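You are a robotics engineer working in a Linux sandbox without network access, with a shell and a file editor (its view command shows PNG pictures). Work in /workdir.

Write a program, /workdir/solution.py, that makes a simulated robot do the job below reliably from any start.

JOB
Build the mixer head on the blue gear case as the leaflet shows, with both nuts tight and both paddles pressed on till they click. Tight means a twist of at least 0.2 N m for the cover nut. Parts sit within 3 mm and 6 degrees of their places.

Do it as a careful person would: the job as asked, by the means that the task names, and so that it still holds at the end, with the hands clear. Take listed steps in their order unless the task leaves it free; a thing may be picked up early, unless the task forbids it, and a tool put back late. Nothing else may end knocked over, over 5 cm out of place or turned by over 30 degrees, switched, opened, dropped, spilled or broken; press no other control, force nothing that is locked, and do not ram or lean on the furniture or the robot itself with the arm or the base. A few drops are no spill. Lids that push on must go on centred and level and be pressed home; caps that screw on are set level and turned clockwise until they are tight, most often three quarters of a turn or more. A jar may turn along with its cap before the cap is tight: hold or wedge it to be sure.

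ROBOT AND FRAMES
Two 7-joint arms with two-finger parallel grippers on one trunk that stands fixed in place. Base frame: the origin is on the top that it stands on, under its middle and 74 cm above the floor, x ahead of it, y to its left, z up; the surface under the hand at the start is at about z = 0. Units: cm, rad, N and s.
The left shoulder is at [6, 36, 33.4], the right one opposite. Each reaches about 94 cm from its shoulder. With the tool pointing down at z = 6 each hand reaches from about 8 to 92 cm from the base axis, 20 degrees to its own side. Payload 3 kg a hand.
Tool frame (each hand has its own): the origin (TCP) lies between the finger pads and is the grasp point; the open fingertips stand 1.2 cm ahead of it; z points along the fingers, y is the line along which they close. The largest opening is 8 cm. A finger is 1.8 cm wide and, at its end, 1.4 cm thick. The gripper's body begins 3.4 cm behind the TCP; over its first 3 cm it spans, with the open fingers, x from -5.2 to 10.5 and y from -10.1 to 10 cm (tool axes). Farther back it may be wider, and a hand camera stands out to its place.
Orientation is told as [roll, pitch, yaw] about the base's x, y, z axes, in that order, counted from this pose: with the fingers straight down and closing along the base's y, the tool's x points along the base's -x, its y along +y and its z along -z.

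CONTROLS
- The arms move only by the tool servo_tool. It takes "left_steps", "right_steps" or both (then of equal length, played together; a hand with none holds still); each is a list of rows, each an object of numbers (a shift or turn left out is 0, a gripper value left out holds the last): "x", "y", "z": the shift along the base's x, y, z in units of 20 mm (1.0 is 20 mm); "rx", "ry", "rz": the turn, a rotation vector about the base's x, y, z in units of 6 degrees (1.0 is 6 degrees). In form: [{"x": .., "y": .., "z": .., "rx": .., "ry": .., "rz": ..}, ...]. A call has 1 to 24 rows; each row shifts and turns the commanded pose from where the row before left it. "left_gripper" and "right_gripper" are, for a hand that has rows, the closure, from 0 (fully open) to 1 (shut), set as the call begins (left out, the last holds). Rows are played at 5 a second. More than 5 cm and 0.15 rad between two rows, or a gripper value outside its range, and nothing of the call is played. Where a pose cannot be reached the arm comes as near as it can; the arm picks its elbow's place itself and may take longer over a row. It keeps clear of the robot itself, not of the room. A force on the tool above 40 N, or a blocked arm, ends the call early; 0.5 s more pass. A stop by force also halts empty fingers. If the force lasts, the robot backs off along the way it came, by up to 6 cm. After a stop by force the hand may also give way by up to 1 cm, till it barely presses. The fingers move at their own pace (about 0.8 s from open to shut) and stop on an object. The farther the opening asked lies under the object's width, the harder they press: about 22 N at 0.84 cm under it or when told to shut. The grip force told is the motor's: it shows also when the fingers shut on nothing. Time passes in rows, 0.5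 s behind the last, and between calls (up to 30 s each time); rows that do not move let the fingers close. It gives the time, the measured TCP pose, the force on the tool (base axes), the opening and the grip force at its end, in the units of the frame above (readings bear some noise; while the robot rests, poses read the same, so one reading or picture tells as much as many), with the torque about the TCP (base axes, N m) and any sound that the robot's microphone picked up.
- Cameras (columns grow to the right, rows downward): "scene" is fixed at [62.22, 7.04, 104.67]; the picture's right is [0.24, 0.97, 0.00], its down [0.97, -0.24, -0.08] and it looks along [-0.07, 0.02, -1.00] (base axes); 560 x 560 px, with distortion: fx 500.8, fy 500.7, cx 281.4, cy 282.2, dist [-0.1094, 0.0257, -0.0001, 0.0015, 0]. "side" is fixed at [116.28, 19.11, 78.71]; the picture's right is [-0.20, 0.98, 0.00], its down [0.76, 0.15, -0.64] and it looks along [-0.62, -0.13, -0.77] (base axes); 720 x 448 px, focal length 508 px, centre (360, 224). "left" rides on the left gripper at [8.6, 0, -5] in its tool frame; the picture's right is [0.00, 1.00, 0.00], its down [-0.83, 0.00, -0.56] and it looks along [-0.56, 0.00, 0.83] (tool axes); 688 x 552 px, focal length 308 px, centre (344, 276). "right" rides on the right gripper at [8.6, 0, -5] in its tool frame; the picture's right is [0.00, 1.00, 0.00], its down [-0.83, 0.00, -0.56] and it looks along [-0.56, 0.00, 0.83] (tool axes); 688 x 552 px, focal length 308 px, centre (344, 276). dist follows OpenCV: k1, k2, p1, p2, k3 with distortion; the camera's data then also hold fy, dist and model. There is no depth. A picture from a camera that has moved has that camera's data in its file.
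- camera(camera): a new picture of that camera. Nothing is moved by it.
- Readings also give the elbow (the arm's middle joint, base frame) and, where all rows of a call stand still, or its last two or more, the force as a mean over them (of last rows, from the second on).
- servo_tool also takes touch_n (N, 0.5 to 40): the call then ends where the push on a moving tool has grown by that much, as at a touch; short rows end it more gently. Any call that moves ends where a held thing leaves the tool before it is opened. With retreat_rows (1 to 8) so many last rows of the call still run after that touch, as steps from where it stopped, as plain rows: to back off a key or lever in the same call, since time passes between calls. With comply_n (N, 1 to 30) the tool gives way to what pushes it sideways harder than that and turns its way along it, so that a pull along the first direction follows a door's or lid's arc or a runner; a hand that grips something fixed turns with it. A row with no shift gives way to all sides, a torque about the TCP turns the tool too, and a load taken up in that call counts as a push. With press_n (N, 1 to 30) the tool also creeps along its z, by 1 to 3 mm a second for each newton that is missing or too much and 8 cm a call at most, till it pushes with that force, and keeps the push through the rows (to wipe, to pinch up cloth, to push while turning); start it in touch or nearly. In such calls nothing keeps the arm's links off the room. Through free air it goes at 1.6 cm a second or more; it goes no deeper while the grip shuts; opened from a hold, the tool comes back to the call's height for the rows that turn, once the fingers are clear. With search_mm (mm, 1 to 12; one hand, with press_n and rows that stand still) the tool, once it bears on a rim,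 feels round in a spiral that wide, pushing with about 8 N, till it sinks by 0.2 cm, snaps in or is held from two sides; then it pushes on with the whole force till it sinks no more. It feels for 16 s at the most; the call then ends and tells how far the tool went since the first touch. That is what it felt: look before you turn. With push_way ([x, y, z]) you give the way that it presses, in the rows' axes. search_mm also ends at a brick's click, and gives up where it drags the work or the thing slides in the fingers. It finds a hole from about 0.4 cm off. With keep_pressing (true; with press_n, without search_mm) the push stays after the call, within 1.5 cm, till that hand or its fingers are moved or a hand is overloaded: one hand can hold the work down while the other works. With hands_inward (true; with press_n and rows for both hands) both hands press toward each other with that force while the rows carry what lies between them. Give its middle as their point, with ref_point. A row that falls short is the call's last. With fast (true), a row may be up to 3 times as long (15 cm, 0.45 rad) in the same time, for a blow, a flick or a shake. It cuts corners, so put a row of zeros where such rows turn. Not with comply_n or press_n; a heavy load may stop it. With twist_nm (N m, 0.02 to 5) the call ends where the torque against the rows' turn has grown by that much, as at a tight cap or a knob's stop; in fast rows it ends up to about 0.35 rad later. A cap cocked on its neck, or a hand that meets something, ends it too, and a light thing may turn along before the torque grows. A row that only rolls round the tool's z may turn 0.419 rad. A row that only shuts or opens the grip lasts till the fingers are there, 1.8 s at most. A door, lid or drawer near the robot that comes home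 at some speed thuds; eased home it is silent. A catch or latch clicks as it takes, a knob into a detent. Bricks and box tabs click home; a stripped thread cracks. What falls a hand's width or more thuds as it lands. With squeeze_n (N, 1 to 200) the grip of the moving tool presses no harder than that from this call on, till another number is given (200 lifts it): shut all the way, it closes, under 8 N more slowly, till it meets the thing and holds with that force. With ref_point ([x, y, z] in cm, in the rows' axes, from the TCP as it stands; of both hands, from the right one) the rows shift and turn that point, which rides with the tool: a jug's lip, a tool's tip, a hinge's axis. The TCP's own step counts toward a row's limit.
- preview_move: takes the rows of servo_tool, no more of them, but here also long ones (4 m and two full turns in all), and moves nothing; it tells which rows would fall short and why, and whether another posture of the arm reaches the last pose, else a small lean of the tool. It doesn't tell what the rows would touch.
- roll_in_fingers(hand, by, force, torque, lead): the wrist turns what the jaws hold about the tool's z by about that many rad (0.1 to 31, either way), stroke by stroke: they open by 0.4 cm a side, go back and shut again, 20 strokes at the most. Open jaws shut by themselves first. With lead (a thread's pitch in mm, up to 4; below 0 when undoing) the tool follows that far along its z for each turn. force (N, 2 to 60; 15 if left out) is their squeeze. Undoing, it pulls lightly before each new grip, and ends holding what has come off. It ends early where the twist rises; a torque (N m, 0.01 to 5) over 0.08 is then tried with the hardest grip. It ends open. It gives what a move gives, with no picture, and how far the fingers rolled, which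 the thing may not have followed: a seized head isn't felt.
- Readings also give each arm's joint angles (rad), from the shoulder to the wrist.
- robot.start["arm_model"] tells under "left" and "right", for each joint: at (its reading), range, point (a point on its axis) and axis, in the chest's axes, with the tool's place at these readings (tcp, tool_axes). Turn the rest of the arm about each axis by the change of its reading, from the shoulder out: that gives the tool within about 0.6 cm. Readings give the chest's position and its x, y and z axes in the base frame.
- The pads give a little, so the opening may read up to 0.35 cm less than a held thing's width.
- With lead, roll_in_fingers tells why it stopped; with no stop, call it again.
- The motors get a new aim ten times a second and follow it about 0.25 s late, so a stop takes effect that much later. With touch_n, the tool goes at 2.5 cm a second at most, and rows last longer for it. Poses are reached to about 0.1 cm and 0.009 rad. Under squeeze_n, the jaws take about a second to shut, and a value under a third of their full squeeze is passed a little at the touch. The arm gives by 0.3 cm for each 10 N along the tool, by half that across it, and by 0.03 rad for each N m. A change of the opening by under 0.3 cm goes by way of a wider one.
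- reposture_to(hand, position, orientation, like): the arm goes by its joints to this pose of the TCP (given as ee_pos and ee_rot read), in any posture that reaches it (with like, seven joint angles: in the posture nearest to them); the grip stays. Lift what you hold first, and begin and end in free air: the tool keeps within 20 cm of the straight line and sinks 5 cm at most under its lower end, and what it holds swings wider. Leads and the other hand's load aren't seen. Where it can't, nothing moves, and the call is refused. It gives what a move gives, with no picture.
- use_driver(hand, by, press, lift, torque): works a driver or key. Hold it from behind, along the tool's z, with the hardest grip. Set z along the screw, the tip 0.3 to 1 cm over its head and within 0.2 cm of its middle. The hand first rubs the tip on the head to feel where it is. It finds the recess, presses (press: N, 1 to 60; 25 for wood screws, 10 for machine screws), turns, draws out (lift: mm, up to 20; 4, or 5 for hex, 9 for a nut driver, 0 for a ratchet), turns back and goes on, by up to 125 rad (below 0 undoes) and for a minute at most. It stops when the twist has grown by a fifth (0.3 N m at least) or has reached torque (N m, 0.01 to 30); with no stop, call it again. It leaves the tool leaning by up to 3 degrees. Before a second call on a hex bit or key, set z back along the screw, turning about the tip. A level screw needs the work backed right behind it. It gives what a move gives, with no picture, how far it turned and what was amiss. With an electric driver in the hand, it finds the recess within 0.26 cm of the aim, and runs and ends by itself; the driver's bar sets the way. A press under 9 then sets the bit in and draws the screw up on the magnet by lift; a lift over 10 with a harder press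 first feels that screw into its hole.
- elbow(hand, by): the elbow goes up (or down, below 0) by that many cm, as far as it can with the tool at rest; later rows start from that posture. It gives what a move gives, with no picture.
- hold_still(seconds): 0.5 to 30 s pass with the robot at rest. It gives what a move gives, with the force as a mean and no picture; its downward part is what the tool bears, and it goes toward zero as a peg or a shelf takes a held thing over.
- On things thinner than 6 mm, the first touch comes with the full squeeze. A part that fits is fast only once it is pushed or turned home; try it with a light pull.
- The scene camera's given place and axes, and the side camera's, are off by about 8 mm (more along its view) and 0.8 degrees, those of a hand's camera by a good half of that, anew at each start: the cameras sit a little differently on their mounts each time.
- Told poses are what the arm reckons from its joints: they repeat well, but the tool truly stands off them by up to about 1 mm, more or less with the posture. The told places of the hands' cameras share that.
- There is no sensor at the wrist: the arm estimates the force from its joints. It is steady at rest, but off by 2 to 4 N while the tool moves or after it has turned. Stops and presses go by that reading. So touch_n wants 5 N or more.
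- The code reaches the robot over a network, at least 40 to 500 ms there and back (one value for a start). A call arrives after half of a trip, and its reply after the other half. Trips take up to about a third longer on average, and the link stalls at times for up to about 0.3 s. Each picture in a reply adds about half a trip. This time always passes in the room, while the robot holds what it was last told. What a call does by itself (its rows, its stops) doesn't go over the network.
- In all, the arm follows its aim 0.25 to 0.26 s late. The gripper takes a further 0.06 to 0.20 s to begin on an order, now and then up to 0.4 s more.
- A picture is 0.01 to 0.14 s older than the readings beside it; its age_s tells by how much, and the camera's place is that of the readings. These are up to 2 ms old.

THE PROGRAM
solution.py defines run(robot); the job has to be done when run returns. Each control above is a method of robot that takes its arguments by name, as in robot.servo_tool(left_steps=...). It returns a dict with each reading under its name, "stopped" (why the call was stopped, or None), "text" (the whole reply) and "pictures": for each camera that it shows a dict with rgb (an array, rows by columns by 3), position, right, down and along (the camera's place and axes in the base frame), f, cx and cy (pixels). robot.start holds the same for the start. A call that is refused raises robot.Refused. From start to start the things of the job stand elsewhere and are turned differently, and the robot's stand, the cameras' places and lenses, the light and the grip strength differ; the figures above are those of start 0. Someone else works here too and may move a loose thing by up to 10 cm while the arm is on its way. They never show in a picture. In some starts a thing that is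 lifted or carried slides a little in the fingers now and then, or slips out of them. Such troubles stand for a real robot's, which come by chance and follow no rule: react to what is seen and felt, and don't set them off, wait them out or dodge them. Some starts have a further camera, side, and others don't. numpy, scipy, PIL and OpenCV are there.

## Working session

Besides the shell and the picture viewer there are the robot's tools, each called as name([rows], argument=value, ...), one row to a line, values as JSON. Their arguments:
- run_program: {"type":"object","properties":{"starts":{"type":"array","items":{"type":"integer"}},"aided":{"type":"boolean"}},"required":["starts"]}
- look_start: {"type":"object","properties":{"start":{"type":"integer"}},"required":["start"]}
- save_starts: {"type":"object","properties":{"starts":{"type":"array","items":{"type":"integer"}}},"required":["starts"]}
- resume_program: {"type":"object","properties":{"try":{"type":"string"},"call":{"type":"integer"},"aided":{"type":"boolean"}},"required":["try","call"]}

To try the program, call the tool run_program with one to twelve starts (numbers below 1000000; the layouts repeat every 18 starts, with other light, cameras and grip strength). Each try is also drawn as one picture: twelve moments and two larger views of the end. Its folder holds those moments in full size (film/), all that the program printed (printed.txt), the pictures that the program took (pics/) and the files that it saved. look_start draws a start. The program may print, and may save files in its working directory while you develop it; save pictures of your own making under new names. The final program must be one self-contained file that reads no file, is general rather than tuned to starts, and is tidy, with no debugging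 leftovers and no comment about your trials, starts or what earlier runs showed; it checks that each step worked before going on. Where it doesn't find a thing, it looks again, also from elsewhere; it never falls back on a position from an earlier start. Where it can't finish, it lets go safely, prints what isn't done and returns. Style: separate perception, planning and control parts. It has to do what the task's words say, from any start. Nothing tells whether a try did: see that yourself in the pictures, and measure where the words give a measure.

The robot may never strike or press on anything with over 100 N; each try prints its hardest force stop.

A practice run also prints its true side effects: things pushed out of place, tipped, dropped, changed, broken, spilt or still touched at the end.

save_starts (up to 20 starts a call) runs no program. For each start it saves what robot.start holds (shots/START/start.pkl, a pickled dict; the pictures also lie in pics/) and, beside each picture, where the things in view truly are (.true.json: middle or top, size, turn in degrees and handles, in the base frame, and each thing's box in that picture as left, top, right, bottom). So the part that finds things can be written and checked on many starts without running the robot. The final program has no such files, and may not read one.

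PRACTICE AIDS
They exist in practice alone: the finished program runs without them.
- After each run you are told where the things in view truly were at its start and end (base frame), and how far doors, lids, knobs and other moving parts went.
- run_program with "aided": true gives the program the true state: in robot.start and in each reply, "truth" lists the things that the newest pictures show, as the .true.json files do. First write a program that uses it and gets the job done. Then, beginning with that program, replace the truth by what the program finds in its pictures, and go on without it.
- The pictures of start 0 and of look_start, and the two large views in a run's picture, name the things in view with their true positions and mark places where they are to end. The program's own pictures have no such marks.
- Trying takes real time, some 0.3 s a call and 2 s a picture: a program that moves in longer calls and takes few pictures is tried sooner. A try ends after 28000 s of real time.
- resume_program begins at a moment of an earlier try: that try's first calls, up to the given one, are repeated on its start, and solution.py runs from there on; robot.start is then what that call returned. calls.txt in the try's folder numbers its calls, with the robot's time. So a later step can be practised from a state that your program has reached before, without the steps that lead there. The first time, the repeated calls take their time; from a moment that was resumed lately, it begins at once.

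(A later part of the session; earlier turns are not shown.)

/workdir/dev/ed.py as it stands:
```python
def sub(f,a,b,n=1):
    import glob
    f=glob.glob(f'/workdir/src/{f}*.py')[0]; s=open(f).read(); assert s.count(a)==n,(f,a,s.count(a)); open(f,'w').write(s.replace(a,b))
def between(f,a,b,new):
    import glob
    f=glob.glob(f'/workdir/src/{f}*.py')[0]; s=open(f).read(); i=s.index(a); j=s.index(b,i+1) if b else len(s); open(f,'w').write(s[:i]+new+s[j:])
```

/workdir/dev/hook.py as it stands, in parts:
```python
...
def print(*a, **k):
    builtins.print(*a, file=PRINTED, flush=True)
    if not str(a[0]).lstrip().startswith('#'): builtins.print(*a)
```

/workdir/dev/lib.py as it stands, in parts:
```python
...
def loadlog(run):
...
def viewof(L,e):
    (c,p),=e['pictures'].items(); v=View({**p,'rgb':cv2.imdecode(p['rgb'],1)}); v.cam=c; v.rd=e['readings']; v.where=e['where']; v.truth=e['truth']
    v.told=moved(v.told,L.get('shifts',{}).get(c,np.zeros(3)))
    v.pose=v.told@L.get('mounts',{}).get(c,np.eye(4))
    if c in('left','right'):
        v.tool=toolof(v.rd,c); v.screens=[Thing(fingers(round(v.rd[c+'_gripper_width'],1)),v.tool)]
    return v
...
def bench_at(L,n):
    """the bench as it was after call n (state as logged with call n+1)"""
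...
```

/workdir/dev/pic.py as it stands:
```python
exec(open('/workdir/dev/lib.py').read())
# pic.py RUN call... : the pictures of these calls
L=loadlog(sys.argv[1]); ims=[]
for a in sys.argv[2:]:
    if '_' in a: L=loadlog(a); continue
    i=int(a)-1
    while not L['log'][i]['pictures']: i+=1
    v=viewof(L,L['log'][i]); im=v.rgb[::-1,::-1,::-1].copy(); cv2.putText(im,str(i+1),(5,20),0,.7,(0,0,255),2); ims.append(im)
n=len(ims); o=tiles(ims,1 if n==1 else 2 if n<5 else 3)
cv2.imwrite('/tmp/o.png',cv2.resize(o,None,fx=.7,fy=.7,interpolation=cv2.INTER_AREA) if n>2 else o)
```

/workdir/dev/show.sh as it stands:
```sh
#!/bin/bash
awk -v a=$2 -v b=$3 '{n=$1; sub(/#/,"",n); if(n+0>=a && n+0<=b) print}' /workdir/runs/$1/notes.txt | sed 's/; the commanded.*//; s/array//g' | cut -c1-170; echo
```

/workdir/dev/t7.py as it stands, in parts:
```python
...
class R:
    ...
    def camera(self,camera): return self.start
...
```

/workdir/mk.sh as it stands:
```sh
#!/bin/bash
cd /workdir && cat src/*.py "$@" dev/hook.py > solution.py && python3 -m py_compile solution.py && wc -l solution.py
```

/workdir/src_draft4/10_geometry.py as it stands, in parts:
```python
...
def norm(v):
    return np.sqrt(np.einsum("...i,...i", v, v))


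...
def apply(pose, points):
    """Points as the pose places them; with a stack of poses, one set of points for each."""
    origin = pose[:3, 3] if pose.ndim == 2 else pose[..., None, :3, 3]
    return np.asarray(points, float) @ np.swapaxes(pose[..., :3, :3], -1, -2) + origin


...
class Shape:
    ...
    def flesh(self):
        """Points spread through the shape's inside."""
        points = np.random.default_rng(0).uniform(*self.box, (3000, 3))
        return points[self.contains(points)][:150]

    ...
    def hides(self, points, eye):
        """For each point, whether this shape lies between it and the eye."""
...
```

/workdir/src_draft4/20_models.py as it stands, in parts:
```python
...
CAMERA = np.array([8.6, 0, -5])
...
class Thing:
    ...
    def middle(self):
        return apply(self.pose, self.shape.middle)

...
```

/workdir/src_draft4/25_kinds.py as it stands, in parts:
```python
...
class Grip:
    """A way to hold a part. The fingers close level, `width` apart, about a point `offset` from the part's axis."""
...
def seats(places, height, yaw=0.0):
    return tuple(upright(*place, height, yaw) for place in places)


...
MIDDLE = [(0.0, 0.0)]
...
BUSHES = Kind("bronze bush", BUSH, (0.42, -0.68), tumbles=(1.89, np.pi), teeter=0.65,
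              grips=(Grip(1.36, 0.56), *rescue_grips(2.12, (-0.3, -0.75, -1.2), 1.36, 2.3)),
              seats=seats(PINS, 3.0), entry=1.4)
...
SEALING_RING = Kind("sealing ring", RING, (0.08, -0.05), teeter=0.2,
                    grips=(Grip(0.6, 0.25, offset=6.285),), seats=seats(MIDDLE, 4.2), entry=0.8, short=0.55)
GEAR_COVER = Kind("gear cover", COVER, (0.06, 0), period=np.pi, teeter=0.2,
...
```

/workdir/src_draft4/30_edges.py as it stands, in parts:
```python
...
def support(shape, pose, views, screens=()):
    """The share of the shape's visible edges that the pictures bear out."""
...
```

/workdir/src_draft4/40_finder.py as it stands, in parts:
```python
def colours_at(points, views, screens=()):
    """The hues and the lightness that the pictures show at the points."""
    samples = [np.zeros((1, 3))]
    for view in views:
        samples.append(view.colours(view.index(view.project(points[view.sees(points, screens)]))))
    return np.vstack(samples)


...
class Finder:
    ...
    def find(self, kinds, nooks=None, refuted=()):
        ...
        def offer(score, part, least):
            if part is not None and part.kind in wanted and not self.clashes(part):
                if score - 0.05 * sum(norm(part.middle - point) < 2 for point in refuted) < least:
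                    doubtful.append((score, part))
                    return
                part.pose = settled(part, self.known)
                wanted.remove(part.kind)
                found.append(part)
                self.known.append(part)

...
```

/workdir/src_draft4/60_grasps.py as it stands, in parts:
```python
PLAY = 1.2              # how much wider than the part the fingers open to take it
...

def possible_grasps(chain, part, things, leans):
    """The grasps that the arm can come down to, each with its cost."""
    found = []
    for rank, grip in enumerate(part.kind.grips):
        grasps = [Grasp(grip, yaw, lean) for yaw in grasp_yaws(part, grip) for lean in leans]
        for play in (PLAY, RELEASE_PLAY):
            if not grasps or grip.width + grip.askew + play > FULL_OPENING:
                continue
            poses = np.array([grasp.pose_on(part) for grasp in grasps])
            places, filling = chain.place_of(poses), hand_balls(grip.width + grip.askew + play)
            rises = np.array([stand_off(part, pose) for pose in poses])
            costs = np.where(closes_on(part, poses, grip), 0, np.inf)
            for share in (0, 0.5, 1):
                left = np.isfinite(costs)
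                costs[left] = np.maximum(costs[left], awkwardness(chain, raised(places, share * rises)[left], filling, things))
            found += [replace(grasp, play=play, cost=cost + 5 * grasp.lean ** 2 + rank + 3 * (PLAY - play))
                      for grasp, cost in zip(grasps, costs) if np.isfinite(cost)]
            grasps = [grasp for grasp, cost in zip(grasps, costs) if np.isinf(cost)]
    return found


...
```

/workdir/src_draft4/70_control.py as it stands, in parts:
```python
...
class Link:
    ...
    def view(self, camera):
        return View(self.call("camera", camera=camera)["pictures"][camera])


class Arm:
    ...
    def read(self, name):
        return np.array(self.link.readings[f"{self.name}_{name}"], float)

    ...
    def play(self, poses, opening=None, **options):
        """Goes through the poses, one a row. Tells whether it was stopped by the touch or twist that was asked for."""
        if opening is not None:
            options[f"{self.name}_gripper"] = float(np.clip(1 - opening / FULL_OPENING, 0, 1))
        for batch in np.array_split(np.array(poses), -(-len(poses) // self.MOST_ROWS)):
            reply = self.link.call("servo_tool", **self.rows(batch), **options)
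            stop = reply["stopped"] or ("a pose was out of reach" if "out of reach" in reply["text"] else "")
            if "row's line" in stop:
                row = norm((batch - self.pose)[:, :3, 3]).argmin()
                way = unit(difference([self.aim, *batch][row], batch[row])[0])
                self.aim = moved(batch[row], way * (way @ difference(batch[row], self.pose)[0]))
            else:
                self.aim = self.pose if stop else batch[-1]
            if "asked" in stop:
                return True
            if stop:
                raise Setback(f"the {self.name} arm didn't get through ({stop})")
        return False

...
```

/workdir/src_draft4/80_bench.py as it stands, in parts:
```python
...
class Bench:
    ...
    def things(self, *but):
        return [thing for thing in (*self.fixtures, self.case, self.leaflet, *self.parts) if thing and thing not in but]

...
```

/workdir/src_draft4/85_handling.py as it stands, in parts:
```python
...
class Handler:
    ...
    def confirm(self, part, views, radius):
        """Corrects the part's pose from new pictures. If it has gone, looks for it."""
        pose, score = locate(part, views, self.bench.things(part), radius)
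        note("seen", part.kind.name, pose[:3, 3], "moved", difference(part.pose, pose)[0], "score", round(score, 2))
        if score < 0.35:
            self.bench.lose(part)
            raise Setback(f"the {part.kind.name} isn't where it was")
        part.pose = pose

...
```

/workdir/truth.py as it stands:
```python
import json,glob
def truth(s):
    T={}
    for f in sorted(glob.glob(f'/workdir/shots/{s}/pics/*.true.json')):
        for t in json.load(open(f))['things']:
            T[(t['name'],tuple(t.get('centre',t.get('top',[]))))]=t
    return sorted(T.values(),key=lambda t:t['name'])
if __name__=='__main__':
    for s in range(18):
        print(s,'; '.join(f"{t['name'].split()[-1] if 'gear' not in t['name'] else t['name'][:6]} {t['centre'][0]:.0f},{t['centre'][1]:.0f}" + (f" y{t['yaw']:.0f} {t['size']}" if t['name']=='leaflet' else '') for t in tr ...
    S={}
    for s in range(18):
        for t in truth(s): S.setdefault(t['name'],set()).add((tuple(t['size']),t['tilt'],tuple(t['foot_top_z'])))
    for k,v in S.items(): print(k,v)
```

```bash
cd /workdir && bash dev/show.sh 032_start102 86 150; bash dev/show.sh 032_start105 428 512; python dev/pic.py 032_start102 136 138
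```

```text
#89 151s seen bronze bush [37.31  6.46  0.  ] moved [-0.07  0.    0.  ] score 0.86
#91 153s seen bronze bush [37.3   6.43  0.  ] moved [-0.01 -0.02  0.  ] score 0.77
#93 157s grip 1.3 42.9 off (([0.1 , 0.09, 0.05]), ([ 0.,  0., -0.]))
#94 157s held [0.11 0.   1.81] [-0.03  0.02  0.  ] 0.7
#99 168s hold [-0.11  0.01  0.  ] 0.4 [-0.15 -0.    0.38] [0.01 0.02 0.  ] 0.76 px 9.0
#99 168s SETBACK the bronze bush has slid in the fingers
#115 223s PLAN bronze bush [40.87  0.09  0.74] left yaw 3.34 lean 0.00 cost 5.0 seat
#118 228s seen bronze bush [40.88  0.31 -0.01] moved [0.01 0.21 0.  ] score 0.85
#120 230s seen bronze bush [40.9   0.3  -0.01] moved [ 0.02 -0.01  0.  ] score 0.24
#133 257s searched [40.88  0.3   0.74] missing [] [40.89  0.35  0.76] 0.0
#133 257s SETBACK the bronze bush isn't where it was
#133 257s PLAN bronze bush [40.89  0.35  0.76] left yaw 3.34 lean 0.00 cost 4.8 seat
#137 266s seen bronze bush [40.91  0.33  0.  ] moved [ 0.02 -0.02  0.  ] score 0.86
#139 268s seen bronze bush [40.96  0.32  0.  ] moved [ 0.06 -0.01  0.  ] score 0.11
#149 281s searched [40.91  0.33  0.76] missing [] [40.94  0.35  0.76] 0.0
#149 281s SETBACK the bronze bush isn't where it was
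#149 281s PLAN bronze bush [40.94  0.35  0.76] left yaw 3.34 lean 0.00 cost 4.8 seat

#428 868s searched [21.66  1.44  6.64] missing [] [21.62  0.15  0.4 ] 0.0
#428 868s PLAN sealing ring [21.62  0.15  0.4 ] left yaw 3.14 lean 0.00 cost 4.2 seat
#432 877s seen sealing ring [21.62  0.18  0.  ] moved [0.   0.03 0.  ] score 0.79
#434 879s seen sealing ring [21.6   0.19  0.  ] moved [-0.02  0.01  0.  ] score 0.69
#436 883s grip 0.55 23.1 off (([-0.  , -0.04,  0.03]), ([-0.,  0., -0.]))
#437 883s held [-0.   -6.29  1.47] [-0.04 -0.02 -0.02] 0.67
#441 890s hold [0.   0.   0.04] 0.6 [0.02 0.03 0.02] [-0.01 -0.   -0.  ] 0.62 px 0.7
#441 890s case [ 0.03 -0.   -0.  ] lag [ 0.01  0.04 -0.01]
   #443 STOP stopped in row 5 (left hand): the force on the tool passed its limit at 40 N (the readings are from after the  []
#443 897s SETBACK the left arm didn't get through (stopped in row 5 (left hand): the force on the tool passed its limit at 40 N (the readings are from after the stop)
#447 904s hold [-0.05  0.01  0.03] 0.65 [-0.04  0.04  0.01] [-0.01 -0.   -0.  ] 0.67 px 1.5
#451 913s PLAN sealing ring [20.99 -2.03  0.4 ] left yaw 3.14 lean 0.00 cost 4.2 seat
#454 915s seen sealing ring [20.99 -2.14  0.  ] moved [-0.   -0.12  0.  ] score 0.79
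#456 918s seen sealing ring [21.01 -2.11  0.  ] moved [0.02 0.03 0.  ] score 0.68
#458 921s grip 0.55 23.3 off (([-0.01, -0.03,  0.06]), ([ 0.,  0., -0.]))
#459 921s held [-0.   -6.29  1.51] [-0.03  0.02 -0.  ] 0.68
#463 928s hold [-0.09  0.01  0.02] 0.53 [ 0.01 -0.   -0.03] [-0.01  0.    0.  ] 0.61 px 3.3
#463 928s case [ 0.04 -0.02  0.01] lag [ 0.02 -0.01 -0.03]
   #465 STOP stopped in row 5 (left hand): the force on the tool passed its limit at 40 N (the readings are from after the  []
#465 935s SETBACK the left arm didn't get through (stopped in row 5 (left hand): the force on the tool passed its limit at 40 N (the readings are from after the stop)
#469 941s hold [ 0.06 -0.04  0.05] 0.65 [ 0.08 -0.02  0.02] [-0.01  0.    0.  ] 0.69 px 0.9
#473 951s PLAN sealing ring [20.99 -2.03  0.4 ] left yaw 3.14 lean 0.00 cost 4.2 seat
#476 953s seen sealing ring [21.04 -2.02  0.  ] moved [0.06 0.01 0.  ] score 0.78
#478 955s seen sealing ring [21.03 -2.    0.  ] moved [-0.02  0.03  0.  ] score 0.66
#480 959s grip 0.56 22.9 off (([-0.02,  0.01,  0.03]), ([0., 0., 0.]))
#481 959s held [ 0.03 -6.29  1.49] [-0.07 -0.03  0.01] 0.68
#485 966s hold [-0.03  0.02  0.01] 0.55 [ 0.02  0.05 -0.03] [-0.01 -0.   -0.  ] 0.62 px 1.4
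#485 966s case [0.04 0.01 0.01] lag [0.04 0.   0.04]
   #487 STOP stopped in row 5 (left hand): the force on the tool passed its limit at 40 N (the readings are from after the  []
#487 972s SETBACK the left arm didn't get through (stopped in row 5 (left hand): the force on the tool passed its limit at 40 N (the readings are from after the stop)
#491 979s hold [0.06 0.   0.05] 0.65 [0.08 0.03 0.02] [-0.01  0.    0.  ] 0.68 px 1.0
#495 988s PLAN sealing ring [20.99 -2.03  0.4 ] left yaw 3.14 lean 0.00 cost 4.2 seat
#498 991s seen sealing ring [21.05 -2.08  0.  ] moved [ 0.06 -0.05  0.  ] score 0.78
#500 993s seen sealing ring [21.02 -2.03  0.  ] moved [-0.03  0.05  0.  ] score 0.68
#502 997s grip 0.57 22.6 off (([0.02, 0.04, 0.01]), ([ 0.,  0., -0.]))
#503 997s held [-0.04 -6.29  1.47] [-0.01 -0.02  0.01] 0.66
#507 1004s hold [ 0.03 -0.02  0.03] 0.59 [ 0.08  0.   -0.02] [-0.01  0.    0.  ] 0.63 px 1.4
#507 1004s case [ 0.06  0.01 -0.01] lag [-0.    0.01  0.04]
#509 1010s lower -0.02 [-0.02  0.03] [-1.   0.5  2.2]
```

```bash
cd /workdir && python dev/pic.py 032_start102 137 139; cat > /tmp/s3.py <<'EOF'
exec(open('/workdir/dev/lib.py').read())
L=loadlog('032_start102')
for n in (137,139):
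    e=L['log'][n-1]; v=viewof(L,e); b=bench_at(L,n-1); p=[p for p in b.parts if p.kind is BUSHES and p.middle[0]>30][0]
    print(v.table_colour,support(p.shape,p.pose,[v],b.things(p)),np.median(colours_at(apply(p.pose,p.shape.flesh),[v],b.things(p)),0))
L=loadlog('032_start105')
for n in (441,442,443,463,464,465,486,487,508,509):
    e=L['log'][n-1]; r=e['readings']; print(n,e['control'],r['left_ee_pos'],r['left_contact_force'],r['left_moment'],r['left_gripper_width'],[t for t in e['truth'] or [] if t['name']=='sealing ring'], len(e['args'].get('left_steps',[])),e['args'].get('left_steps',[{}])[0].get('z'))
print(L['log'][442]['readings']['text'])
EOF
python /tmp/s3.py; sed -n 36,58p src/30*
```

```text
[110.  111.  104.5] 0.8282190827038669 [ 0.33 -0.53 -0.17]
[115.5 118.  111. ] 0.680992885842576 [ 0.42 -0.5  -0.6 ]
441 camera [37.51, -3.22, 12.26] [-0.3, 0.8, 0.0] [0.02, 0.0, 0.05] 0.55 [{'name': 'sealing ring', 'centre': [40.9, 2.0, 11.1], 'size': [13.2, 13.2, 0.8], 'yaw': 95.0, 'tilt': 180, 'foot_top_z': [10.7, 11.6]}] 0 None
442 servo_tool [37.56, -3.3, 6.79] [0.5, 0.1, 0.0] [0.34, 0.03, -0.04] 0.55 [{'name': 'sealing ring', 'centre': [41.0, 1.9, 5.7], 'size': [13.2, 13.2, 0.8], 'yaw': 95.0, 'tilt': 180, 'foot_top_z': [5.3, 6.1]}] 10 -0.07500000000000018
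443 servo_tool [37.55, -3.26, 6.23] [-0.5, 0.1, 0.8] [-0.11, 0.0, 0.11] 0.55 [{'name': 'sealing ring', 'centre': [41.0, 2.0, 5.1], 'size': [13.2, 13.2, 0.8], 'yaw': 95.0, 'tilt': 180, 'foot_top_z': [4.7, 5.5]}] 5 -0.07460755156410936
463 camera [37.54, -3.25, 12.27] [-1.3, -1.0, -1.1] [0.08, -0.06, 0.07] 0.55 [{'name': 'sealing ring', 'centre': [41.0, 2.0, 11.1], 'size': [13.2, 13.2, 0.8], 'yaw': 96.0, 'tilt': 180, 'foot_top_z': [10.7, 11.6]}] 0 None
464 servo_tool [37.55, -3.32, 6.88] [-0.1, -0.8, 0.2] [0.05, -0.05, 0.02] 0.55 [{'name': 'sealing ring', 'centre': [41.0, 1.9, 5.7], 'size': [13.2, 13.2, 0.8], 'yaw': 96.0, 'tilt': 180, 'foot_top_z': [5.2, 6.2]}] 10 -0.07500000000000018
465 servo_tool [37.59, -3.3, 6.25] [-0.3, 0.5, -1.3] [-0.04, -0.08, -0.03] 0.55 [{'name': 'sealing ring', 'centre': [41.0, 1.9, 5.1], 'size': [13.2, 13.2, 0.8], 'yaw': 96.0, 'tilt': 179, 'foot_top_z': [4.6, 5.5]}] 5 -0.07345722804787158
486 servo_tool [37.54, -3.3, 6.83] [0.6, 1.7, -1.4] [-0.07, 0.06, 0.11] 0.56 [{'name': 'sealing ring', 'centre': [41.0, 1.9, 5.7], 'size': [13.2, 13.2, 0.8], 'yaw': 96.0, 'tilt': 179, 'foot_top_z': [5.2, 6.2]}] 10 -0.07500000000000018
487 servo_tool [37.56, -3.28, 6.25] [0.1, -0.7, -0.4] [0.05, 0.1, 0.0] 0.56 [{'name': 'sealing ring', 'centre': [41.0, 1.9, 5.1], 'size': [13.2, 13.2, 0.8], 'yaw': 96.0, 'tilt': 179, 'foot_top_z': [4.6, 5.6]}] 5 -0.07081201920091029
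508 servo_tool [37.5, -3.27, 6.88] [0.7, 0.7, -0.8] [-0.08, 0.14, -0.02] 0.56 [{'name': 'sealing ring', 'centre': [41.0, 2.0, 5.8], 'size': [13.2, 13.2, 0.8], 'yaw': 97.0, 'tilt': 180, 'foot_top_z': [5.3, 6.2]}] 10 -0.07500000000000018
509 servo_tool [37.52, -3.27, 6.23] [-1.0, 0.5, 2.2] [0.11, -0.06, 0.14] 0.56 [{'name': 'sealing ring', 'centre': [41.0, 1.9, 5.1], 'size': [13.2, 13.2, 0.8], 'yaw': 97.0, 'tilt': 180, 'foot_top_z': [4.7, 5.6]}] 5 -0.07345716893537668
clock: 896.7
left_ee_pos: [37.55, -3.26, 6.23]
left_ee_rot: [-0.005, 0.0, 2.545]
left_contact_force: [-0.5, 0.1, 0.8]
left_moment: [-0.11, 0.0, 0.11]
left_gripper_width: 0.55
left_grip_force: 22.4
left_joint angles: [-0.01, 0.6, 0.82, 2.307, -0.869, 0.579, -2.243]
left_elbow: [28.6, 30.2, 56.31]
right_ee_pos: [40.7, -59.71, 42.35]
right_ee_rot: [-0.002, 0.005, 0.133]
right_contact_force: [3.3, 1.4, -2.6]
right_moment: [-0.34, 0.34, 0.21]
right_gripper_width: 8.0
right_grip_force: 0.1
right_joint angles: [-0.621, -0.436, 0.021, 2.283, 0.005, 1.299, -0.737]
right_elbow: [1.31, -32.38, 65.5]
left joints allow a turn about the tool's z of: [1.571, -5.585]
chest position: [0.0, -0.02, 33.41]
chest axes: [[1.0, 0.0, 0.0], [0.0, 1.0, 0.0], [0.0, 0.0, 1.0]]
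stops so far: 1, the hardest at 40 N
stopped in row 5 (left hand): the force on the tool passed its limit at 40 N (the readings are from after the stop); the commanded pose is now the measured one

    @lru_cache(5)
    def tones(self):
        """The colours on a scale on which edges in the dark count about as much as edges in the light."""
        return cv2.GaussianBlur(20 * np.sqrt(self.rgb.astype(np.float32) + 8), (0, 0), 0.6)

    @cached_property
    def blurred(self):
        return cv2.GaussianBlur(self.rgb, (0, 0), 0.8)

    @cached_property
    def table_colour(self):
        pixels = self.project(grid(np.arange(5, 90, 1.5), np.arange(-25, 25, 1.5), [0]))
        samples = self.blurred[self.index(pixels[self.shows(pixels)])] + 6.0
        samples = samples[np.ptp(np.log(samples), axis=1) < 0.3]
        return np.median(samples if len(samples) > 20 else self.blurred.reshape(-1, 3) + 6.0, 0)

    def colours(self, index):
        """How much red and blue outweigh green, and the lightness: logarithms, counted from those of the table."""
        logs = np.log((self.blurred[index] + 6.0) / self.table_colour)
        return logs @ np.array([[1, 0, 1 / 3], [-1, -1, 1 / 3], [0, 1, 1 / 3]])

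    def busy(self):
```

View /tmp/o.png

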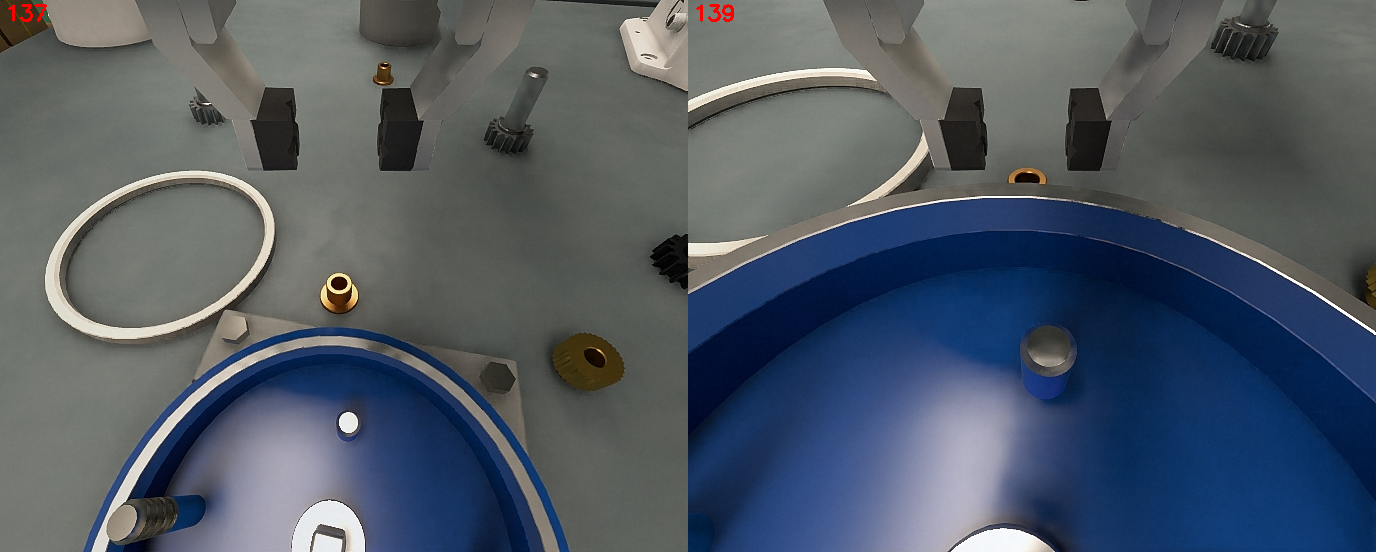

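```bash
cd /workdir && cat > /tmp/e9.py <<'EOF'
exec(open('/workdir/dev/ed.py').read())
sub('25','Grip(0.6, 0.25, offset=6.285),), seats=seats(MIDDLE, 4.2), entry=0.8, short=0.55','Grip(0.6, 0.28, offset=6.285),), seats=seats(MIDDLE, 4.2), entry=0.8, short=0.68')
sub('70','''            if "asked" in stop:''','''            if "asked" in stop or "passed its limit" in stop and "touch_n" in options:''')
sub('40','''score - 0.05 * sum(norm(part.middle - point) < 2 for point in refuted) < least''','''score - 0.06 * min(3, sum(norm(part.middle - point) < 2 for point in refuted)) < least''')
sub('60','''def possible_grasps(''','''def hidden_share(part, tool, things):
    """How much of the part the things hide from the hand's camera."""
    return np.any([thing.hides(apply(part.pose, part.shape.flesh[:30]), apply(tool, CAMERA)) for thing in things], 0).mean()


def possible_grasps(''')
sub('60','''            found += [replace(grasp, play=play, cost=cost + 5 * grasp.lean ** 2 + rank + 3 * (PLAY - play))
                      for grasp, cost in zip(grasps, costs) if np.isfinite(cost)]
''','''            costs += rank + 3 * (PLAY - play)
            found += [replace(grasp, play=play, cost=cost + 5 * grasp.lean ** 2 + 3 * hidden_share(part, pose, things))
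                      for grasp, pose, cost in zip(grasps, poses, costs) if np.isfinite(cost)]
''')
sub('85','''        """Corrects the part's pose from new pictures. If it has gone, looks for it."""
''','''        """Corrects the part's pose from new pictures, unless it is hidden in them. If it has gone, looks for it."""
        if all(hidden_share(part, view.tool, self.bench.things(part)) > 0.5 for view in views):
            return
''')
EOF
python /tmp/e9.py; python dev/t7.py 12 10; python dev/n1.py 032_start10{0,1,3,4,5,6,7}; sed -n 112,131p src/30*; grep -n "flesh" src/10*
```

```text
12 24s r3.5 [bush [14. -0.] r lean -20 c2.6 tilt 0.00 to [27. -2.]] r3.3 r0.4 r0.1 l0.9 l3.6 l3.1 l2.3 r3.1 r4.2 [seal [ 90. -11.] r lean 40 c7.9 tilt 0.00 to [ 63. -14.]] r4.2 r0.7 [paddle [90. 10.] l lean -40 c11.2 tilt 0.00 to [ 67. -10.]] l0.7
10 57s r3.7 r3.0 r0.4 r0.2 [gear [ 12. -12.] l lean -20 c3.5 tilt 0.00 to [28. -6.]] l0.2 r4.3 r2.8 l2.1 [nut [84. 16.] l lean 15 c2.7 tilt 0.00 to [76.  6.]] l1.5 r5.1 r4.9 [paddle [ 48. -10.] r lean 0 c30.4 tilt 1.73 to [ 46. -15.]] [paddle [ 48. -18.] r lean -20 c4.3 tilt 0.00 to [ 48. -18.]] r0.0 [paddle [ 84. -12.] r lean -20 c3.0 tilt 0.00 to [ 68. -10.]] r0.0
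== 032_start100
#330 g34 275>275 281>282 281>280 281>282 281>281 281>282 135>281 135>215 135>2 T135(-0.63)>1 T135(-0.67)>1 T57(-0.44*)>0 total 2182.0
#428 g34 278>278 281>282 281>280 281>281 281>281 281>282 135>280 135>213 135>1 T135(-0.51)>2 T135(-0.43)>1 T57(-0.04*)>0 total 2181.0
== 032_start101
#360 g35 278>277 281>282 281>280 281>281 281>281 281>280 135>281 135>217 135>1 T135(0.14)>1 T135(0.07)>1 T57(-0.11*)>0 total 2182.0
#458 g35 281>282 281>281 281>281 281>281 281>282 281>281 281>281 135>209 135>1 T135(-0.09)>2 T135(-0.26)>1 T57(-0.28*)>0 total 2182.0
== 032_start103
#329 g32 281>288 281>281 281>282 281>281 281>282 281>281 281>281 135>208 T135(0.03)>1 T135(-0.09)>1 T57(-0.16*)>0 total 2186.0
#408 g32 277>291 281>281 281>281 281>282 281>282 281>282 281>281 135>209 135>2 T135(-0.17)>1 T135(-0.14)>1 T57(-0.18*)>0 total 2193.0
== 032_start104
#363 g26 281>281 281>281 281>281 281>281 281>281 281>281 135>281 135>209 135>2 T135(0.31)>1 T135(0.23)>1 T135(0.33)>1 T57(0.06*)>1 total 2182.0
#452 g26 278>286 280>280 281>282 281>281 281>282 281>281 281>281 135>209 135>2 T135(-0.33)>1 T135(-0.31)>1 T135(-0.37)>1 T57(0.02*)>0 total 2187.0
== 032_start105
#619 g23 284>283 281>280 281>281 281>280 281>281 281>281 281>280 135>209 T135(0.28)>1 T135(0.23)>1 T135(0.20)>1 T135(0.30)>1 T57(-0.06*)>0 total 2179.0
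#728 g23 276>272 281>281 281>281 281>280 281>280 281>281 281>281 135>216 135>1 T135(0.23)>1 T135(0.35)>1 T135(0.20)>1 T135(0.48)>1 T57(-0.10*)>0 total 2177.0
== 032_start106
#370 g37 270>270 271>271 271>271 271>271 271>271 271>270 271>271 271>270 271>16 T271(-0.49)>2 T271(-0.39)>1 T68(-0.05*)>0 total 2184.0
#496 g36 279>279 281>281 281>281 281>281 281>281 281>281 281>281 135>216 135>1 T135(0.30)>1 T135(0.09)>1 T57(-0.17*)>0 total 2184.0
== 032_start107
#354 g33 273>272 281>282 281>281 281>282 281>281 281>282 281>281 135>219 135>2 T135(-0.07)>1 T135(-0.03)>1 T57(-0.14*)>0 total 2184.0
#431 g33 280>277 281>281 281>281 281>279 281>281 281>281 281>280 135>215 T135(-0.38)>1 T135(-0.58)>1 T57(-0.08*)>0 total 2177.0

    def shows(self, pixels):
        return np.all((pixels > 2) & (pixels < self.size - 3), -1) & ~self.covered[self.index(pixels)]

    def sees(self, points, screens=()):
        seen = self.shows(self.project(points))
        for screen in (*self.screens, *screens):
            seen[seen] = ~screen.hides(points[seen], self.eye)
        return seen

    def outline(self, shape, in_camera, spacing=2.0, screens=()):
        """The shape's edges, `spacing` pixels apart, as far as the screening things leave them in sight."""
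        eye = inverse(in_camera)[:3, 3]
        points, tangents = shape.visible_edges(eye, spacing * norm(eye - shape.middle) / self.focal[0])
        pixels = self.to_pixels(apply(in_camera, points))
        seen = self.sees(apply(self.pose @ in_camera, points), screens)
        points, tangents, pixels = points[seen], tangents[seen], pixels[seen]
        ways = unit(self.to_pixels(apply(in_camera, points + 0.01 * tangents)) - pixels)
        return Outline(points, tangents, pixels, ways[:, ::-1] * (1, -1))

214:    def flesh(self):
```

```bash
cd /workdir && ./mk.sh
```

```text
2346 solution.py
```

run_program(starts=[108,109,110,111,112,113,114,116], aided=true)

```text
start 108: the program ran to its end; ended at 903 s after 455 calls; force stops 0; side effects: none; picture: runs/033_start108/film.png
truly, at the start (base frame, cm): sun gear middle [56.6, 16.8, 1.8], turned 18.0 degrees; bronze bush middle [63.0, 18.4, 0.8], turned -138.0 degrees; planet gear middle [77.1, 25.8, 2.8], turned -145.0 degrees; shaft seal middle [36.0, 8.5, 0.5], turned -81.0 degrees; bronze bush middle [67.7, 17.6, 0.8], turned 46.0 degrees; planet gear middle [81.1, 17.3, 2.8], turned 110.0 degrees; shaft seal middle [54.0, -17.9, 0.5], turned -88.0 degrees; sealing ring middle [80.6, 3.0, 0.4], turned -19.0 degrees; gear cover middle [39.8, -3.3, 1.1], turned 180.0 degrees; cover nut middle [54.1, 7.6, 0.9], turned -131.0 degrees; mixing paddle middle [24.5, 13.8, 3.6], turned -143.0 degrees; cover nut middle [31.4, -17.6, 0.9], turned 167.0 degrees; mixing paddle middle [25.6, -2.3, 3.6], turned -2.0 degrees; leaflet middle [63.6, -31.6, 13.3], turned 180.0 degrees
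truly, at the end (base frame, cm): sun gear middle [59.0, -2.0, 5.1], turned 0.0 degrees; bronze bush middle [62.2, -2.0, 3.8], turned -127.0 degrees; planet gear middle [55.8, -2.1, 6.1], turned -101.0 degrees; shaft seal middle [62.2, -2.0, 6.3], turned -37.0 degrees; bronze bush middle [55.8, -2.0, 3.8], turned 11.0 degrees; planet gear middle [62.3, -2.0, 6.1], turned 34.0 degrees; shaft seal middle [55.8, -2.0, 6.3], turned -20.0 degrees; sealing ring middle [59.0, -2.0, 4.6], turned -18.0 degrees; gear cover middle [59.1, -2.1, 6.1], turned 180.0 degrees; cover nut middle [59.0, -6.4, 6.7], turned -18.0 degrees; mixing paddle middle [55.8, -2.1, 10.8], turned -169.0 degrees; cover nut middle [59.0, 2.4, 6.7], turned -169.0 degrees; mixing paddle middle [62.3, -2.0, 10.8], turned 12.0 degrees
The mixer head is built.
calls 455 clock 902.5 real 1232 in calls 1098 cpu 74 MB 515

start 109: the program ran to its end; ended at 1322 s after 694 calls; force stops 0; side effects: none; picture: runs/033_start109/film.png
truly, at the start (base frame, cm): sun gear middle [85.0, 10.3, 1.8], turned -165.0 degrees; bronze bush middle [67.6, -17.5, 0.8], turned 38.0 degrees; planet gear middle [78.1, -5.1, 2.8], turned 176.0 degrees; shaft seal middle [11.2, 12.3, 0.5], turned 132.0 degrees; bronze bush middle [44.0, 12.0, 0.8], turned -52.0 degrees; planet gear middle [76.6, 2.5, 2.8], turned -39.0 degrees; shaft seal middle [1.7, -8.3, 0.5], turned -46.0 degrees; sealing ring middle [61.8, 13.9, 0.4], turned -63.0 degrees; gear cover middle [26.3, -8.4, 1.1], turned 179.0 degrees; cover nut middle [31.1, 6.4, 0.9], turned 42.0 degrees; mixing paddle middle [22.0, 13.0, 3.6], turned 31.0 degrees; cover nut middle [29.5, 23.4, 0.9], turned -26.0 degrees; mixing paddle middle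 [37.9, 7.5, 3.6], turned -133.0 degrees; leaflet middle [54.2, -32.6, 13.3], turned -179.0 degrees
truly, at the end (base frame, cm): sun gear middle [49.0, -2.0, 5.1], turned 180.0 degrees; bronze bush middle [52.2, -2.0, 3.8], turned 116.0 degrees; planet gear middle [52.2, -2.1, 6.1], turned 124.0 degrees; shaft seal middle [52.2, -2.1, 6.3], turned 125.0 degrees; bronze bush middle [45.8, -2.0, 3.8], turned -120.0 degrees; planet gear middle [45.9, -2.0, 6.1], turned -79.0 degrees; shaft seal middle [45.9, -2.0, 6.3], turned -36.0 degrees; sealing ring middle [49.0, -2.0, 4.6], turned -85.0 degrees; gear cover middle [49.1, -2.1, 6.1], turned 180.0 degrees; cover nut middle [49.0, 2.4, 6.7], turned 96.0 degrees; mixing paddle middle [52.2, -2.1, 10.8], turned 10.0 degrees; cover nut middle [49.0, -6.4, 6.7], turned -170.0 degrees; mixing paddle middle [45.9, -2.0, 10.8], turned -170.0 degrees
The mixer head is built.
calls 694 clock 1322.1 real 2021 in calls 1475 cpu 429 MB 561

start 110: the program ran to its end; ended at 1004 s after 549 calls; force stops 0; side effects: none; picture: runs/033_start110/film.png
truly, at the start (base frame, cm): sun gear middle [30.4, -6.0, 1.8], turned 127.0 degrees; bronze bush middle [19.7, -24.3, 0.8], turned 140.0 degrees; planet gear middle [8.2, -7.1, 2.8], turned 161.0 degrees; shaft seal middle [68.0, -20.5, 0.5], turned 148.0 degrees; bronze bush middle [19.6, 1.8, 0.8], turned -89.0 degrees; planet gear middle [20.9, -3.8, 2.8], turned -35.0 degrees; shaft seal middle [57.3, -13.4, 0.5], turned 161.0 degrees; sealing ring middle [7.8, 20.5, 0.4], turned 118.0 degrees; gear cover middle [59.2, 3.5, 1.1], turned -7.0 degrees; cover nut middle [66.0, -10.5, 0.9], turned 3.0 degrees; mixing paddle middle [53.4, -9.7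, 3.6], turned -154.0 degrees; cover nut middle [56.2, 14.6, 0.9], turned 162.0 degrees; mixing paddle middle [47.9, -16.8, 3.6], turned 113.0 degrees; leaflet middle [43.6, 28.8, 13.3], turned 3.0 degrees; paddle holder middle [76.0, 0.0, 1.2], turned 0.0 degrees
truly, at the end (base frame, cm): sun gear middle [41.0, 2.0, 5.1], turned 0.0 degrees; bronze bush middle [37.8, 2.0, 3.8], turned -141.0 degrees; planet gear middle [37.8, 2.0, 6.1], turned -147.0 degrees; shaft seal middle [44.2, 2.0, 6.3], turned 81.0 degrees; bronze bush middle [44.2, 2.0, 3.8], turned -33.0 degrees; planet gear middle [44.3, 2.0, 6.1], turned 11.0 degrees; shaft seal middle [37.8, 2.0, 6.3], turned -165.0 degrees; sealing ring middle [41.0, 1.9, 4.6], turned 84.0 degrees; gear cover middle [41.1, 1.9, 6.1], turned 0.0 degrees; cover nut middle [41.0, 6.4, 6.7], turned -121.0 degrees; mixing paddle middle [44.3, 2.0, 10.8], turned -169.0 degrees; cover nut middle [41.0, -2.4, 6.7], turned 107.0 degrees; mixing paddle middle [37.8, 2.0, 10.8], turned -168.0 degrees
The mixer head is built.
calls 549 clock 1003.9 real 1369 in calls 1217 cpu 97 MB 431

start 111: the program ran to its end; ended at 1275 s after 752 calls; force stops 0; side effects: none; picture: runs/033_start111/film.png
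truly, at the start (base frame, cm): sun gear middle [10.5, 9.5, 1.8], turned 7.0 degrees; bronze bush middle [24.6, -15.6, 0.8], turned 108.0 degrees; planet gear middle [27.1, -3.8, 2.8], turned 71.0 degrees; shaft seal middle [16.0, -16.5, 0.5], turned -163.0 degrees; bronze bush middle [24.4, -24.8, 0.8], turned -163.0 degrees; planet gear middle [32.9, 5.0, 2.8], turned -117.0 degrees; shaft seal middle [49.8, -5.3, 0.5], turned 49.0 degrees; sealing ring middle [31.7, 25.1, 0.4], turned 0.0 degrees; gear cover middle [58.6, -20.9, 1.1], turned -31.0 degrees; cover nut middle [72.2, -26.9, 0.9], turned 130.0 degrees; mixing paddle middle [51.0, -49.7, 3.6], turned 105.0 degrees; cover nut middle [62.5, -43.8, 0.9], turned 126.0 degrees; mixing paddle middle [56.7, -27.7, 1.1], turned -30.0 degrees; leaflet middle [62.9, 2.5, 13.3], turned -46.0 degrees; paddle holder middle [48.7, -40.0, 1.2], turned -35.0 degrees
truly, at the end (base frame, cm): sun gear middle [37.5, -13.4, 5.1], turned 45.0 degrees; bronze bush middle [35.2, -11.1, 3.8], turned 42.0 degrees; planet gear middle [39.8, -15.6, 6.1], turned 11.0 degrees; shaft seal middle [35.2, -11.1, 6.3], turned -141.0 degrees; bronze bush middle [39.8, -15.7, 3.8], turned 152.0 degrees; planet gear middle [35.2, -11.1, 6.1], turned 79.0 degrees; shaft seal middle [39.8, -15.6, 6.3], turned 83.0 degrees; sealing ring middle [37.5, -13.4, 4.6], turned -24.0 degrees; gear cover middle [37.5, -13.3, 6.1], turned -45.0 degrees; cover nut middle [40.6, -10.3, 6.7], turned -105.0 degrees; mixing paddle middle [35.2, -11.1, 10.8], turned 146.0 degrees; cover nut middle [34.4, -16.5, 6.7], turned 176.0 degrees; mixing paddle middle [39.8, -15.6, 10.8], turned -34.0 degrees
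The mixer head is built.
calls 752 clock 1275.4 real 1802 in calls 1466 cpu 261 MB 693

start 112: the program ran to its end; ended at 953 s after 546 calls; force stops 0; side effects: none; picture: runs/033_start112/film.png
truly, at the start (base frame, cm): sun gear middle [81.3, 2.7, 1.8], turned 102.0 degrees; bronze bush middle [49.2, 19.0, 0.8], turned 167.0 degrees; planet gear middle [93.4, 18.2, 2.8], turned -179.0 degrees; shaft seal middle [38.4, 20.8, 0.5], turned 99.0 degrees; bronze bush middle [71.1, -5.7, 0.8], turned 126.0 degrees; planet gear middle [68.9, 14.5, 2.8], turned 15.0 degrees; shaft seal middle [28.4, -11.1, 0.5], turned 94.0 degrees; sealing ring middle [84.3, -26.4, 0.4], turned -11.0 degrees; gear cover middle [40.6, -8.2, 1.1], turned -92.0 degrees; cover nut middle [49.8, 5.5, 0.9], turned 27.0 degrees; mixing paddle middle [16.3, 11.1, 3.6], turned -95.0 degrees; cover nut middle [28.1, -0.7, 0.9], turned -177.0 degrees; mixing paddle middle [21.2, 5.3, 4.8], turned -160.0 degrees; leaflet middle [48.6, -26.8, 13.3], turned 179.0 degrees
truly, at the end (base frame, cm): sun gear middle [59.0, -2.0, 5.1], turned 90.0 degrees; bronze bush middle [62.2, -2.0, 3.8], turned -114.0 degrees; planet gear middle [55.9, -2.0, 6.1], turned -79.0 degrees; shaft seal middle [55.8, -2.0, 6.3], turned 167.0 degrees; bronze bush middle [55.8, -2.0, 3.8], turned 113.0 degrees; planet gear middle [62.2, -2.1, 6.1], turned 79.0 degrees; shaft seal middle [62.2, -2.0, 6.3], turned 159.0 degrees; sealing ring middle [59.1, -2.0, 4.6], turned 70.0 degrees; gear cover middle [59.1, -2.1, 6.1], turned 180.0 degrees; cover nut middle [59.0, -6.4, 6.7], turned 83.0 degrees; mixing paddle middle [55.9, -2.0, 10.8], turned -169.0 degrees; cover nut middle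 [59.0, 2.4, 6.7], turned 48.0 degrees; mixing paddle middle [62.2, -2.1, 10.8], turned -169.0 degrees
The mixer head is built.
calls 546 clock 952.8 real 1573 in calls 1147 cpu 306 MB 395

start 113: the program ran to its end; ended at 1018 s after 536 calls; force stops 0; side effects: none; picture: runs/033_start113/film.png
truly, at the start (base frame, cm): sun gear middle [31.9, -11.2, 1.8], turned -18.0 degrees; bronze bush middle [40.8, -12.4, 0.8], turned 46.0 degrees; planet gear middle [7.6, -4.9, 2.8], turned 111.0 degrees; shaft seal middle [75.4, -11.9, 0.5], turned -140.0 degrees; bronze bush middle [21.8, -15.6, 0.8], turned -157.0 degrees; planet gear middle [25.3, -9.9, 2.8], turned 70.0 degrees; shaft seal middle [46.9, -17.2, 0.5], turned -39.0 degrees; sealing ring middle [15.6, 13.8, 0.4], turned -156.0 degrees; gear cover middle [62.9, 2.9, 1.1], turned 48.0 degrees; cover nut middle [38.6, -17.4, 0.9], turned 91.0 degrees; mixing paddle middle [86.0, 5.1, 3.6], turned -84.0 degrees; cover nut middle [65.1, -16.0, 0.9], turned 92.0 degrees; mixing paddle middle [57.1, -11.0, 3.6], turned -132.0 degrees; leaflet middle [48.9, 31.1, 13.3], turned -5.0 degrees
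truly, at the end (base frame, cm): sun gear middle [46.0, 2.0, 5.1], turned -90.0 degrees; bronze bush middle [49.2, 2.0, 3.8], turned 11.0 degrees; planet gear middle [42.8, 2.0, 6.1], turned 101.0 degrees; shaft seal middle [42.8, 2.0, 6.3], turned -162.0 degrees; bronze bush middle [42.8, 2.0, 3.8], turned -180.0 degrees; planet gear middle [49.2, 2.0, 6.1], turned 124.0 degrees; shaft seal middle [49.2, 2.0, 6.3], turned -85.0 degrees; sealing ring middle [46.0, 2.0, 4.6], turned -167.0 degrees; gear cover middle [46.1, 1.9, 6.1], turned 0.0 degrees; cover nut middle [46.0, -2.4, 6.7], turned -176.0 degrees; mixing paddle middle [42.8, 2.0, 10.8], turned 10.0 degrees; cover nut middle [46.0, 6.4, 6.7], turned 120.0 degrees; mixing paddle middle [49.2, 2.0, 10.8], turned -168.0 degrees
The mixer head is built.
calls 536 clock 1018.3 real 1424 in calls 1261 cpu 96 MB 408

start 114: the program ran to its end; ended at 1012 s after 493 calls; force stops 0; side effects: none; picture: runs/033_start114/film.png
truly, at the start (base frame, cm): sun gear middle [53.7, -14.8, 1.8], turned 116.0 degrees; bronze bush middle [62.4, 12.0, 0.8], turned 175.0 degrees; planet gear middle [81.6, 18.1, 2.8], turned -125.0 degrees; shaft seal middle [38.1, -16.3, 0.5], turned 9.0 degrees; bronze bush middle [57.2, 14.0, 0.8], turned 69.0 degrees; planet gear middle [72.5, 6.3, 2.8], turned 60.0 degrees; shaft seal middle [62.1, 3.8, 0.5], turned 89.0 degrees; sealing ring middle [83.5, -0.7, 0.4], turned 3.0 degrees; gear cover middle [26.0, -12.8, 1.1], turned 178.0 degrees; cover nut middle [30.3, 19.1, 0.9], turned -67.0 degrees; mixing paddle middle [7.8, -17.4, 3.6], turned 91.0 degrees; cover nut middle [36.8, 4.1, 0.9], turned 33.0 degrees; mixing paddle middle [28.1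, 6.0, 3.6], turned 106.0 degrees; leaflet middle [51.0, -32.7, 13.3], turned 179.0 degrees
truly, at the end (base frame, cm): sun gear middle [49.0, -2.0, 5.1], turned 90.0 degrees; bronze bush middle [52.2, -2.1, 3.8], turned -139.0 degrees; planet gear middle [52.2, -2.1, 6.1], turned -147.0 degrees; shaft seal middle [45.8, -2.0, 6.3], turned -59.0 degrees; bronze bush middle [45.8, -2.0, 3.8], turned 34.0 degrees; planet gear middle [45.8, -2.0, 6.1], turned 34.0 degrees; shaft seal middle [52.2, -2.0, 6.3], turned 89.0 degrees; sealing ring middle [49.0, -2.0, 4.6], turned 104.0 degrees; gear cover middle [49.1, -2.1, 6.1], turned 180.0 degrees; cover nut middle [49.0, 2.4, 6.7], turned 34.0 degrees; mixing paddle middle [45.8, -2.0, 10.8], turned 11.0 degrees; cover nut middle [49.0, -6.4, 6.7], turned -90.0 degrees; mixing paddle middle [52.2, -2.1, 10.8], turned -169.0 degrees
The mixer head is built.
calls 493 clock 1011.6 real 1281 in calls 1151 cpu 85 MB 510

start 116: the program ran to its end; ended at 1086 s after 535 calls; force stops 0; side effects: none; picture: runs/033_start116/film.png
truly, at the start (base frame, cm): sun gear middle [7.1, -11.4, 1.8], turned -98.0 degrees; bronze bush middle [25.0, 5.8, 0.8], turned -54.0 degrees; planet gear middle [20.3, -5.5, 2.8], turned 137.0 degrees; shaft seal middle [60.0, -5.9, 0.5], turned -147.0 degrees; bronze bush middle [46.0, -10.3, 0.8], turned -10.0 degrees; planet gear middle [29.0, 14.3, 2.8], turned 29.0 degrees; shaft seal middle [81.7, 3.0, 0.5], turned 45.0 degrees; sealing ring middle [15.7, 19.3, 0.4], turned 22.0 degrees; gear cover middle [58.6, 5.8, 1.1], turned 78.0 degrees; cover nut middle [67.3, -20.2, 0.9], turned 90.0 degrees; mixing paddle middle [76.6, 9.4, 3.6], turned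 58.0 degrees; cover nut middle [57.9, -16.7, 0.9], turned 78.0 degrees; mixing paddle middle [65.8, -4.1, 0.9], turned -125.0 degrees; leaflet middle [47.2, 29.1, 13.3], turned 2.0 degrees; paddle holder middle [76.2, -8.0, 1.2], turned -14.0 degrees
truly, at the end (base frame, cm): sun gear middle [41.0, 2.0, 5.1], turned -90.0 degrees; bronze bush middle [37.8, 2.0, 3.8], turned -77.0 degrees; planet gear middle [44.2, 1.9, 6.1], turned -169.0 degrees; shaft seal middle [44.2, 1.9, 6.3], turned 179.0 degrees; bronze bush middle [44.2, 2.0, 3.8], turned 35.0 degrees; planet gear middle [37.8, 2.0, 6.1], turned -56.0 degrees; shaft seal middle [37.8, 2.0, 6.3], turned -78.0 degrees; sealing ring middle [41.0, 2.0, 4.6], turned -34.0 degrees; gear cover middle [41.0, 2.0, 6.1], turned -1.0 degrees; cover nut middle [41.0, -2.4, 6.7], turned -124.0 degrees; mixing paddle middle [44.2, 1.9, 10.8], turned 11.0 degrees; cover nut middle [41.0, 6.4, 6.7], turned -26.0 degrees; mixing paddle middle [37.8, 2.0, 10.8], turned -169.0 degrees
The mixer head is built.
calls 535 clock 1085.4 real 1445 in calls 1244 cpu 140 MB 653
```

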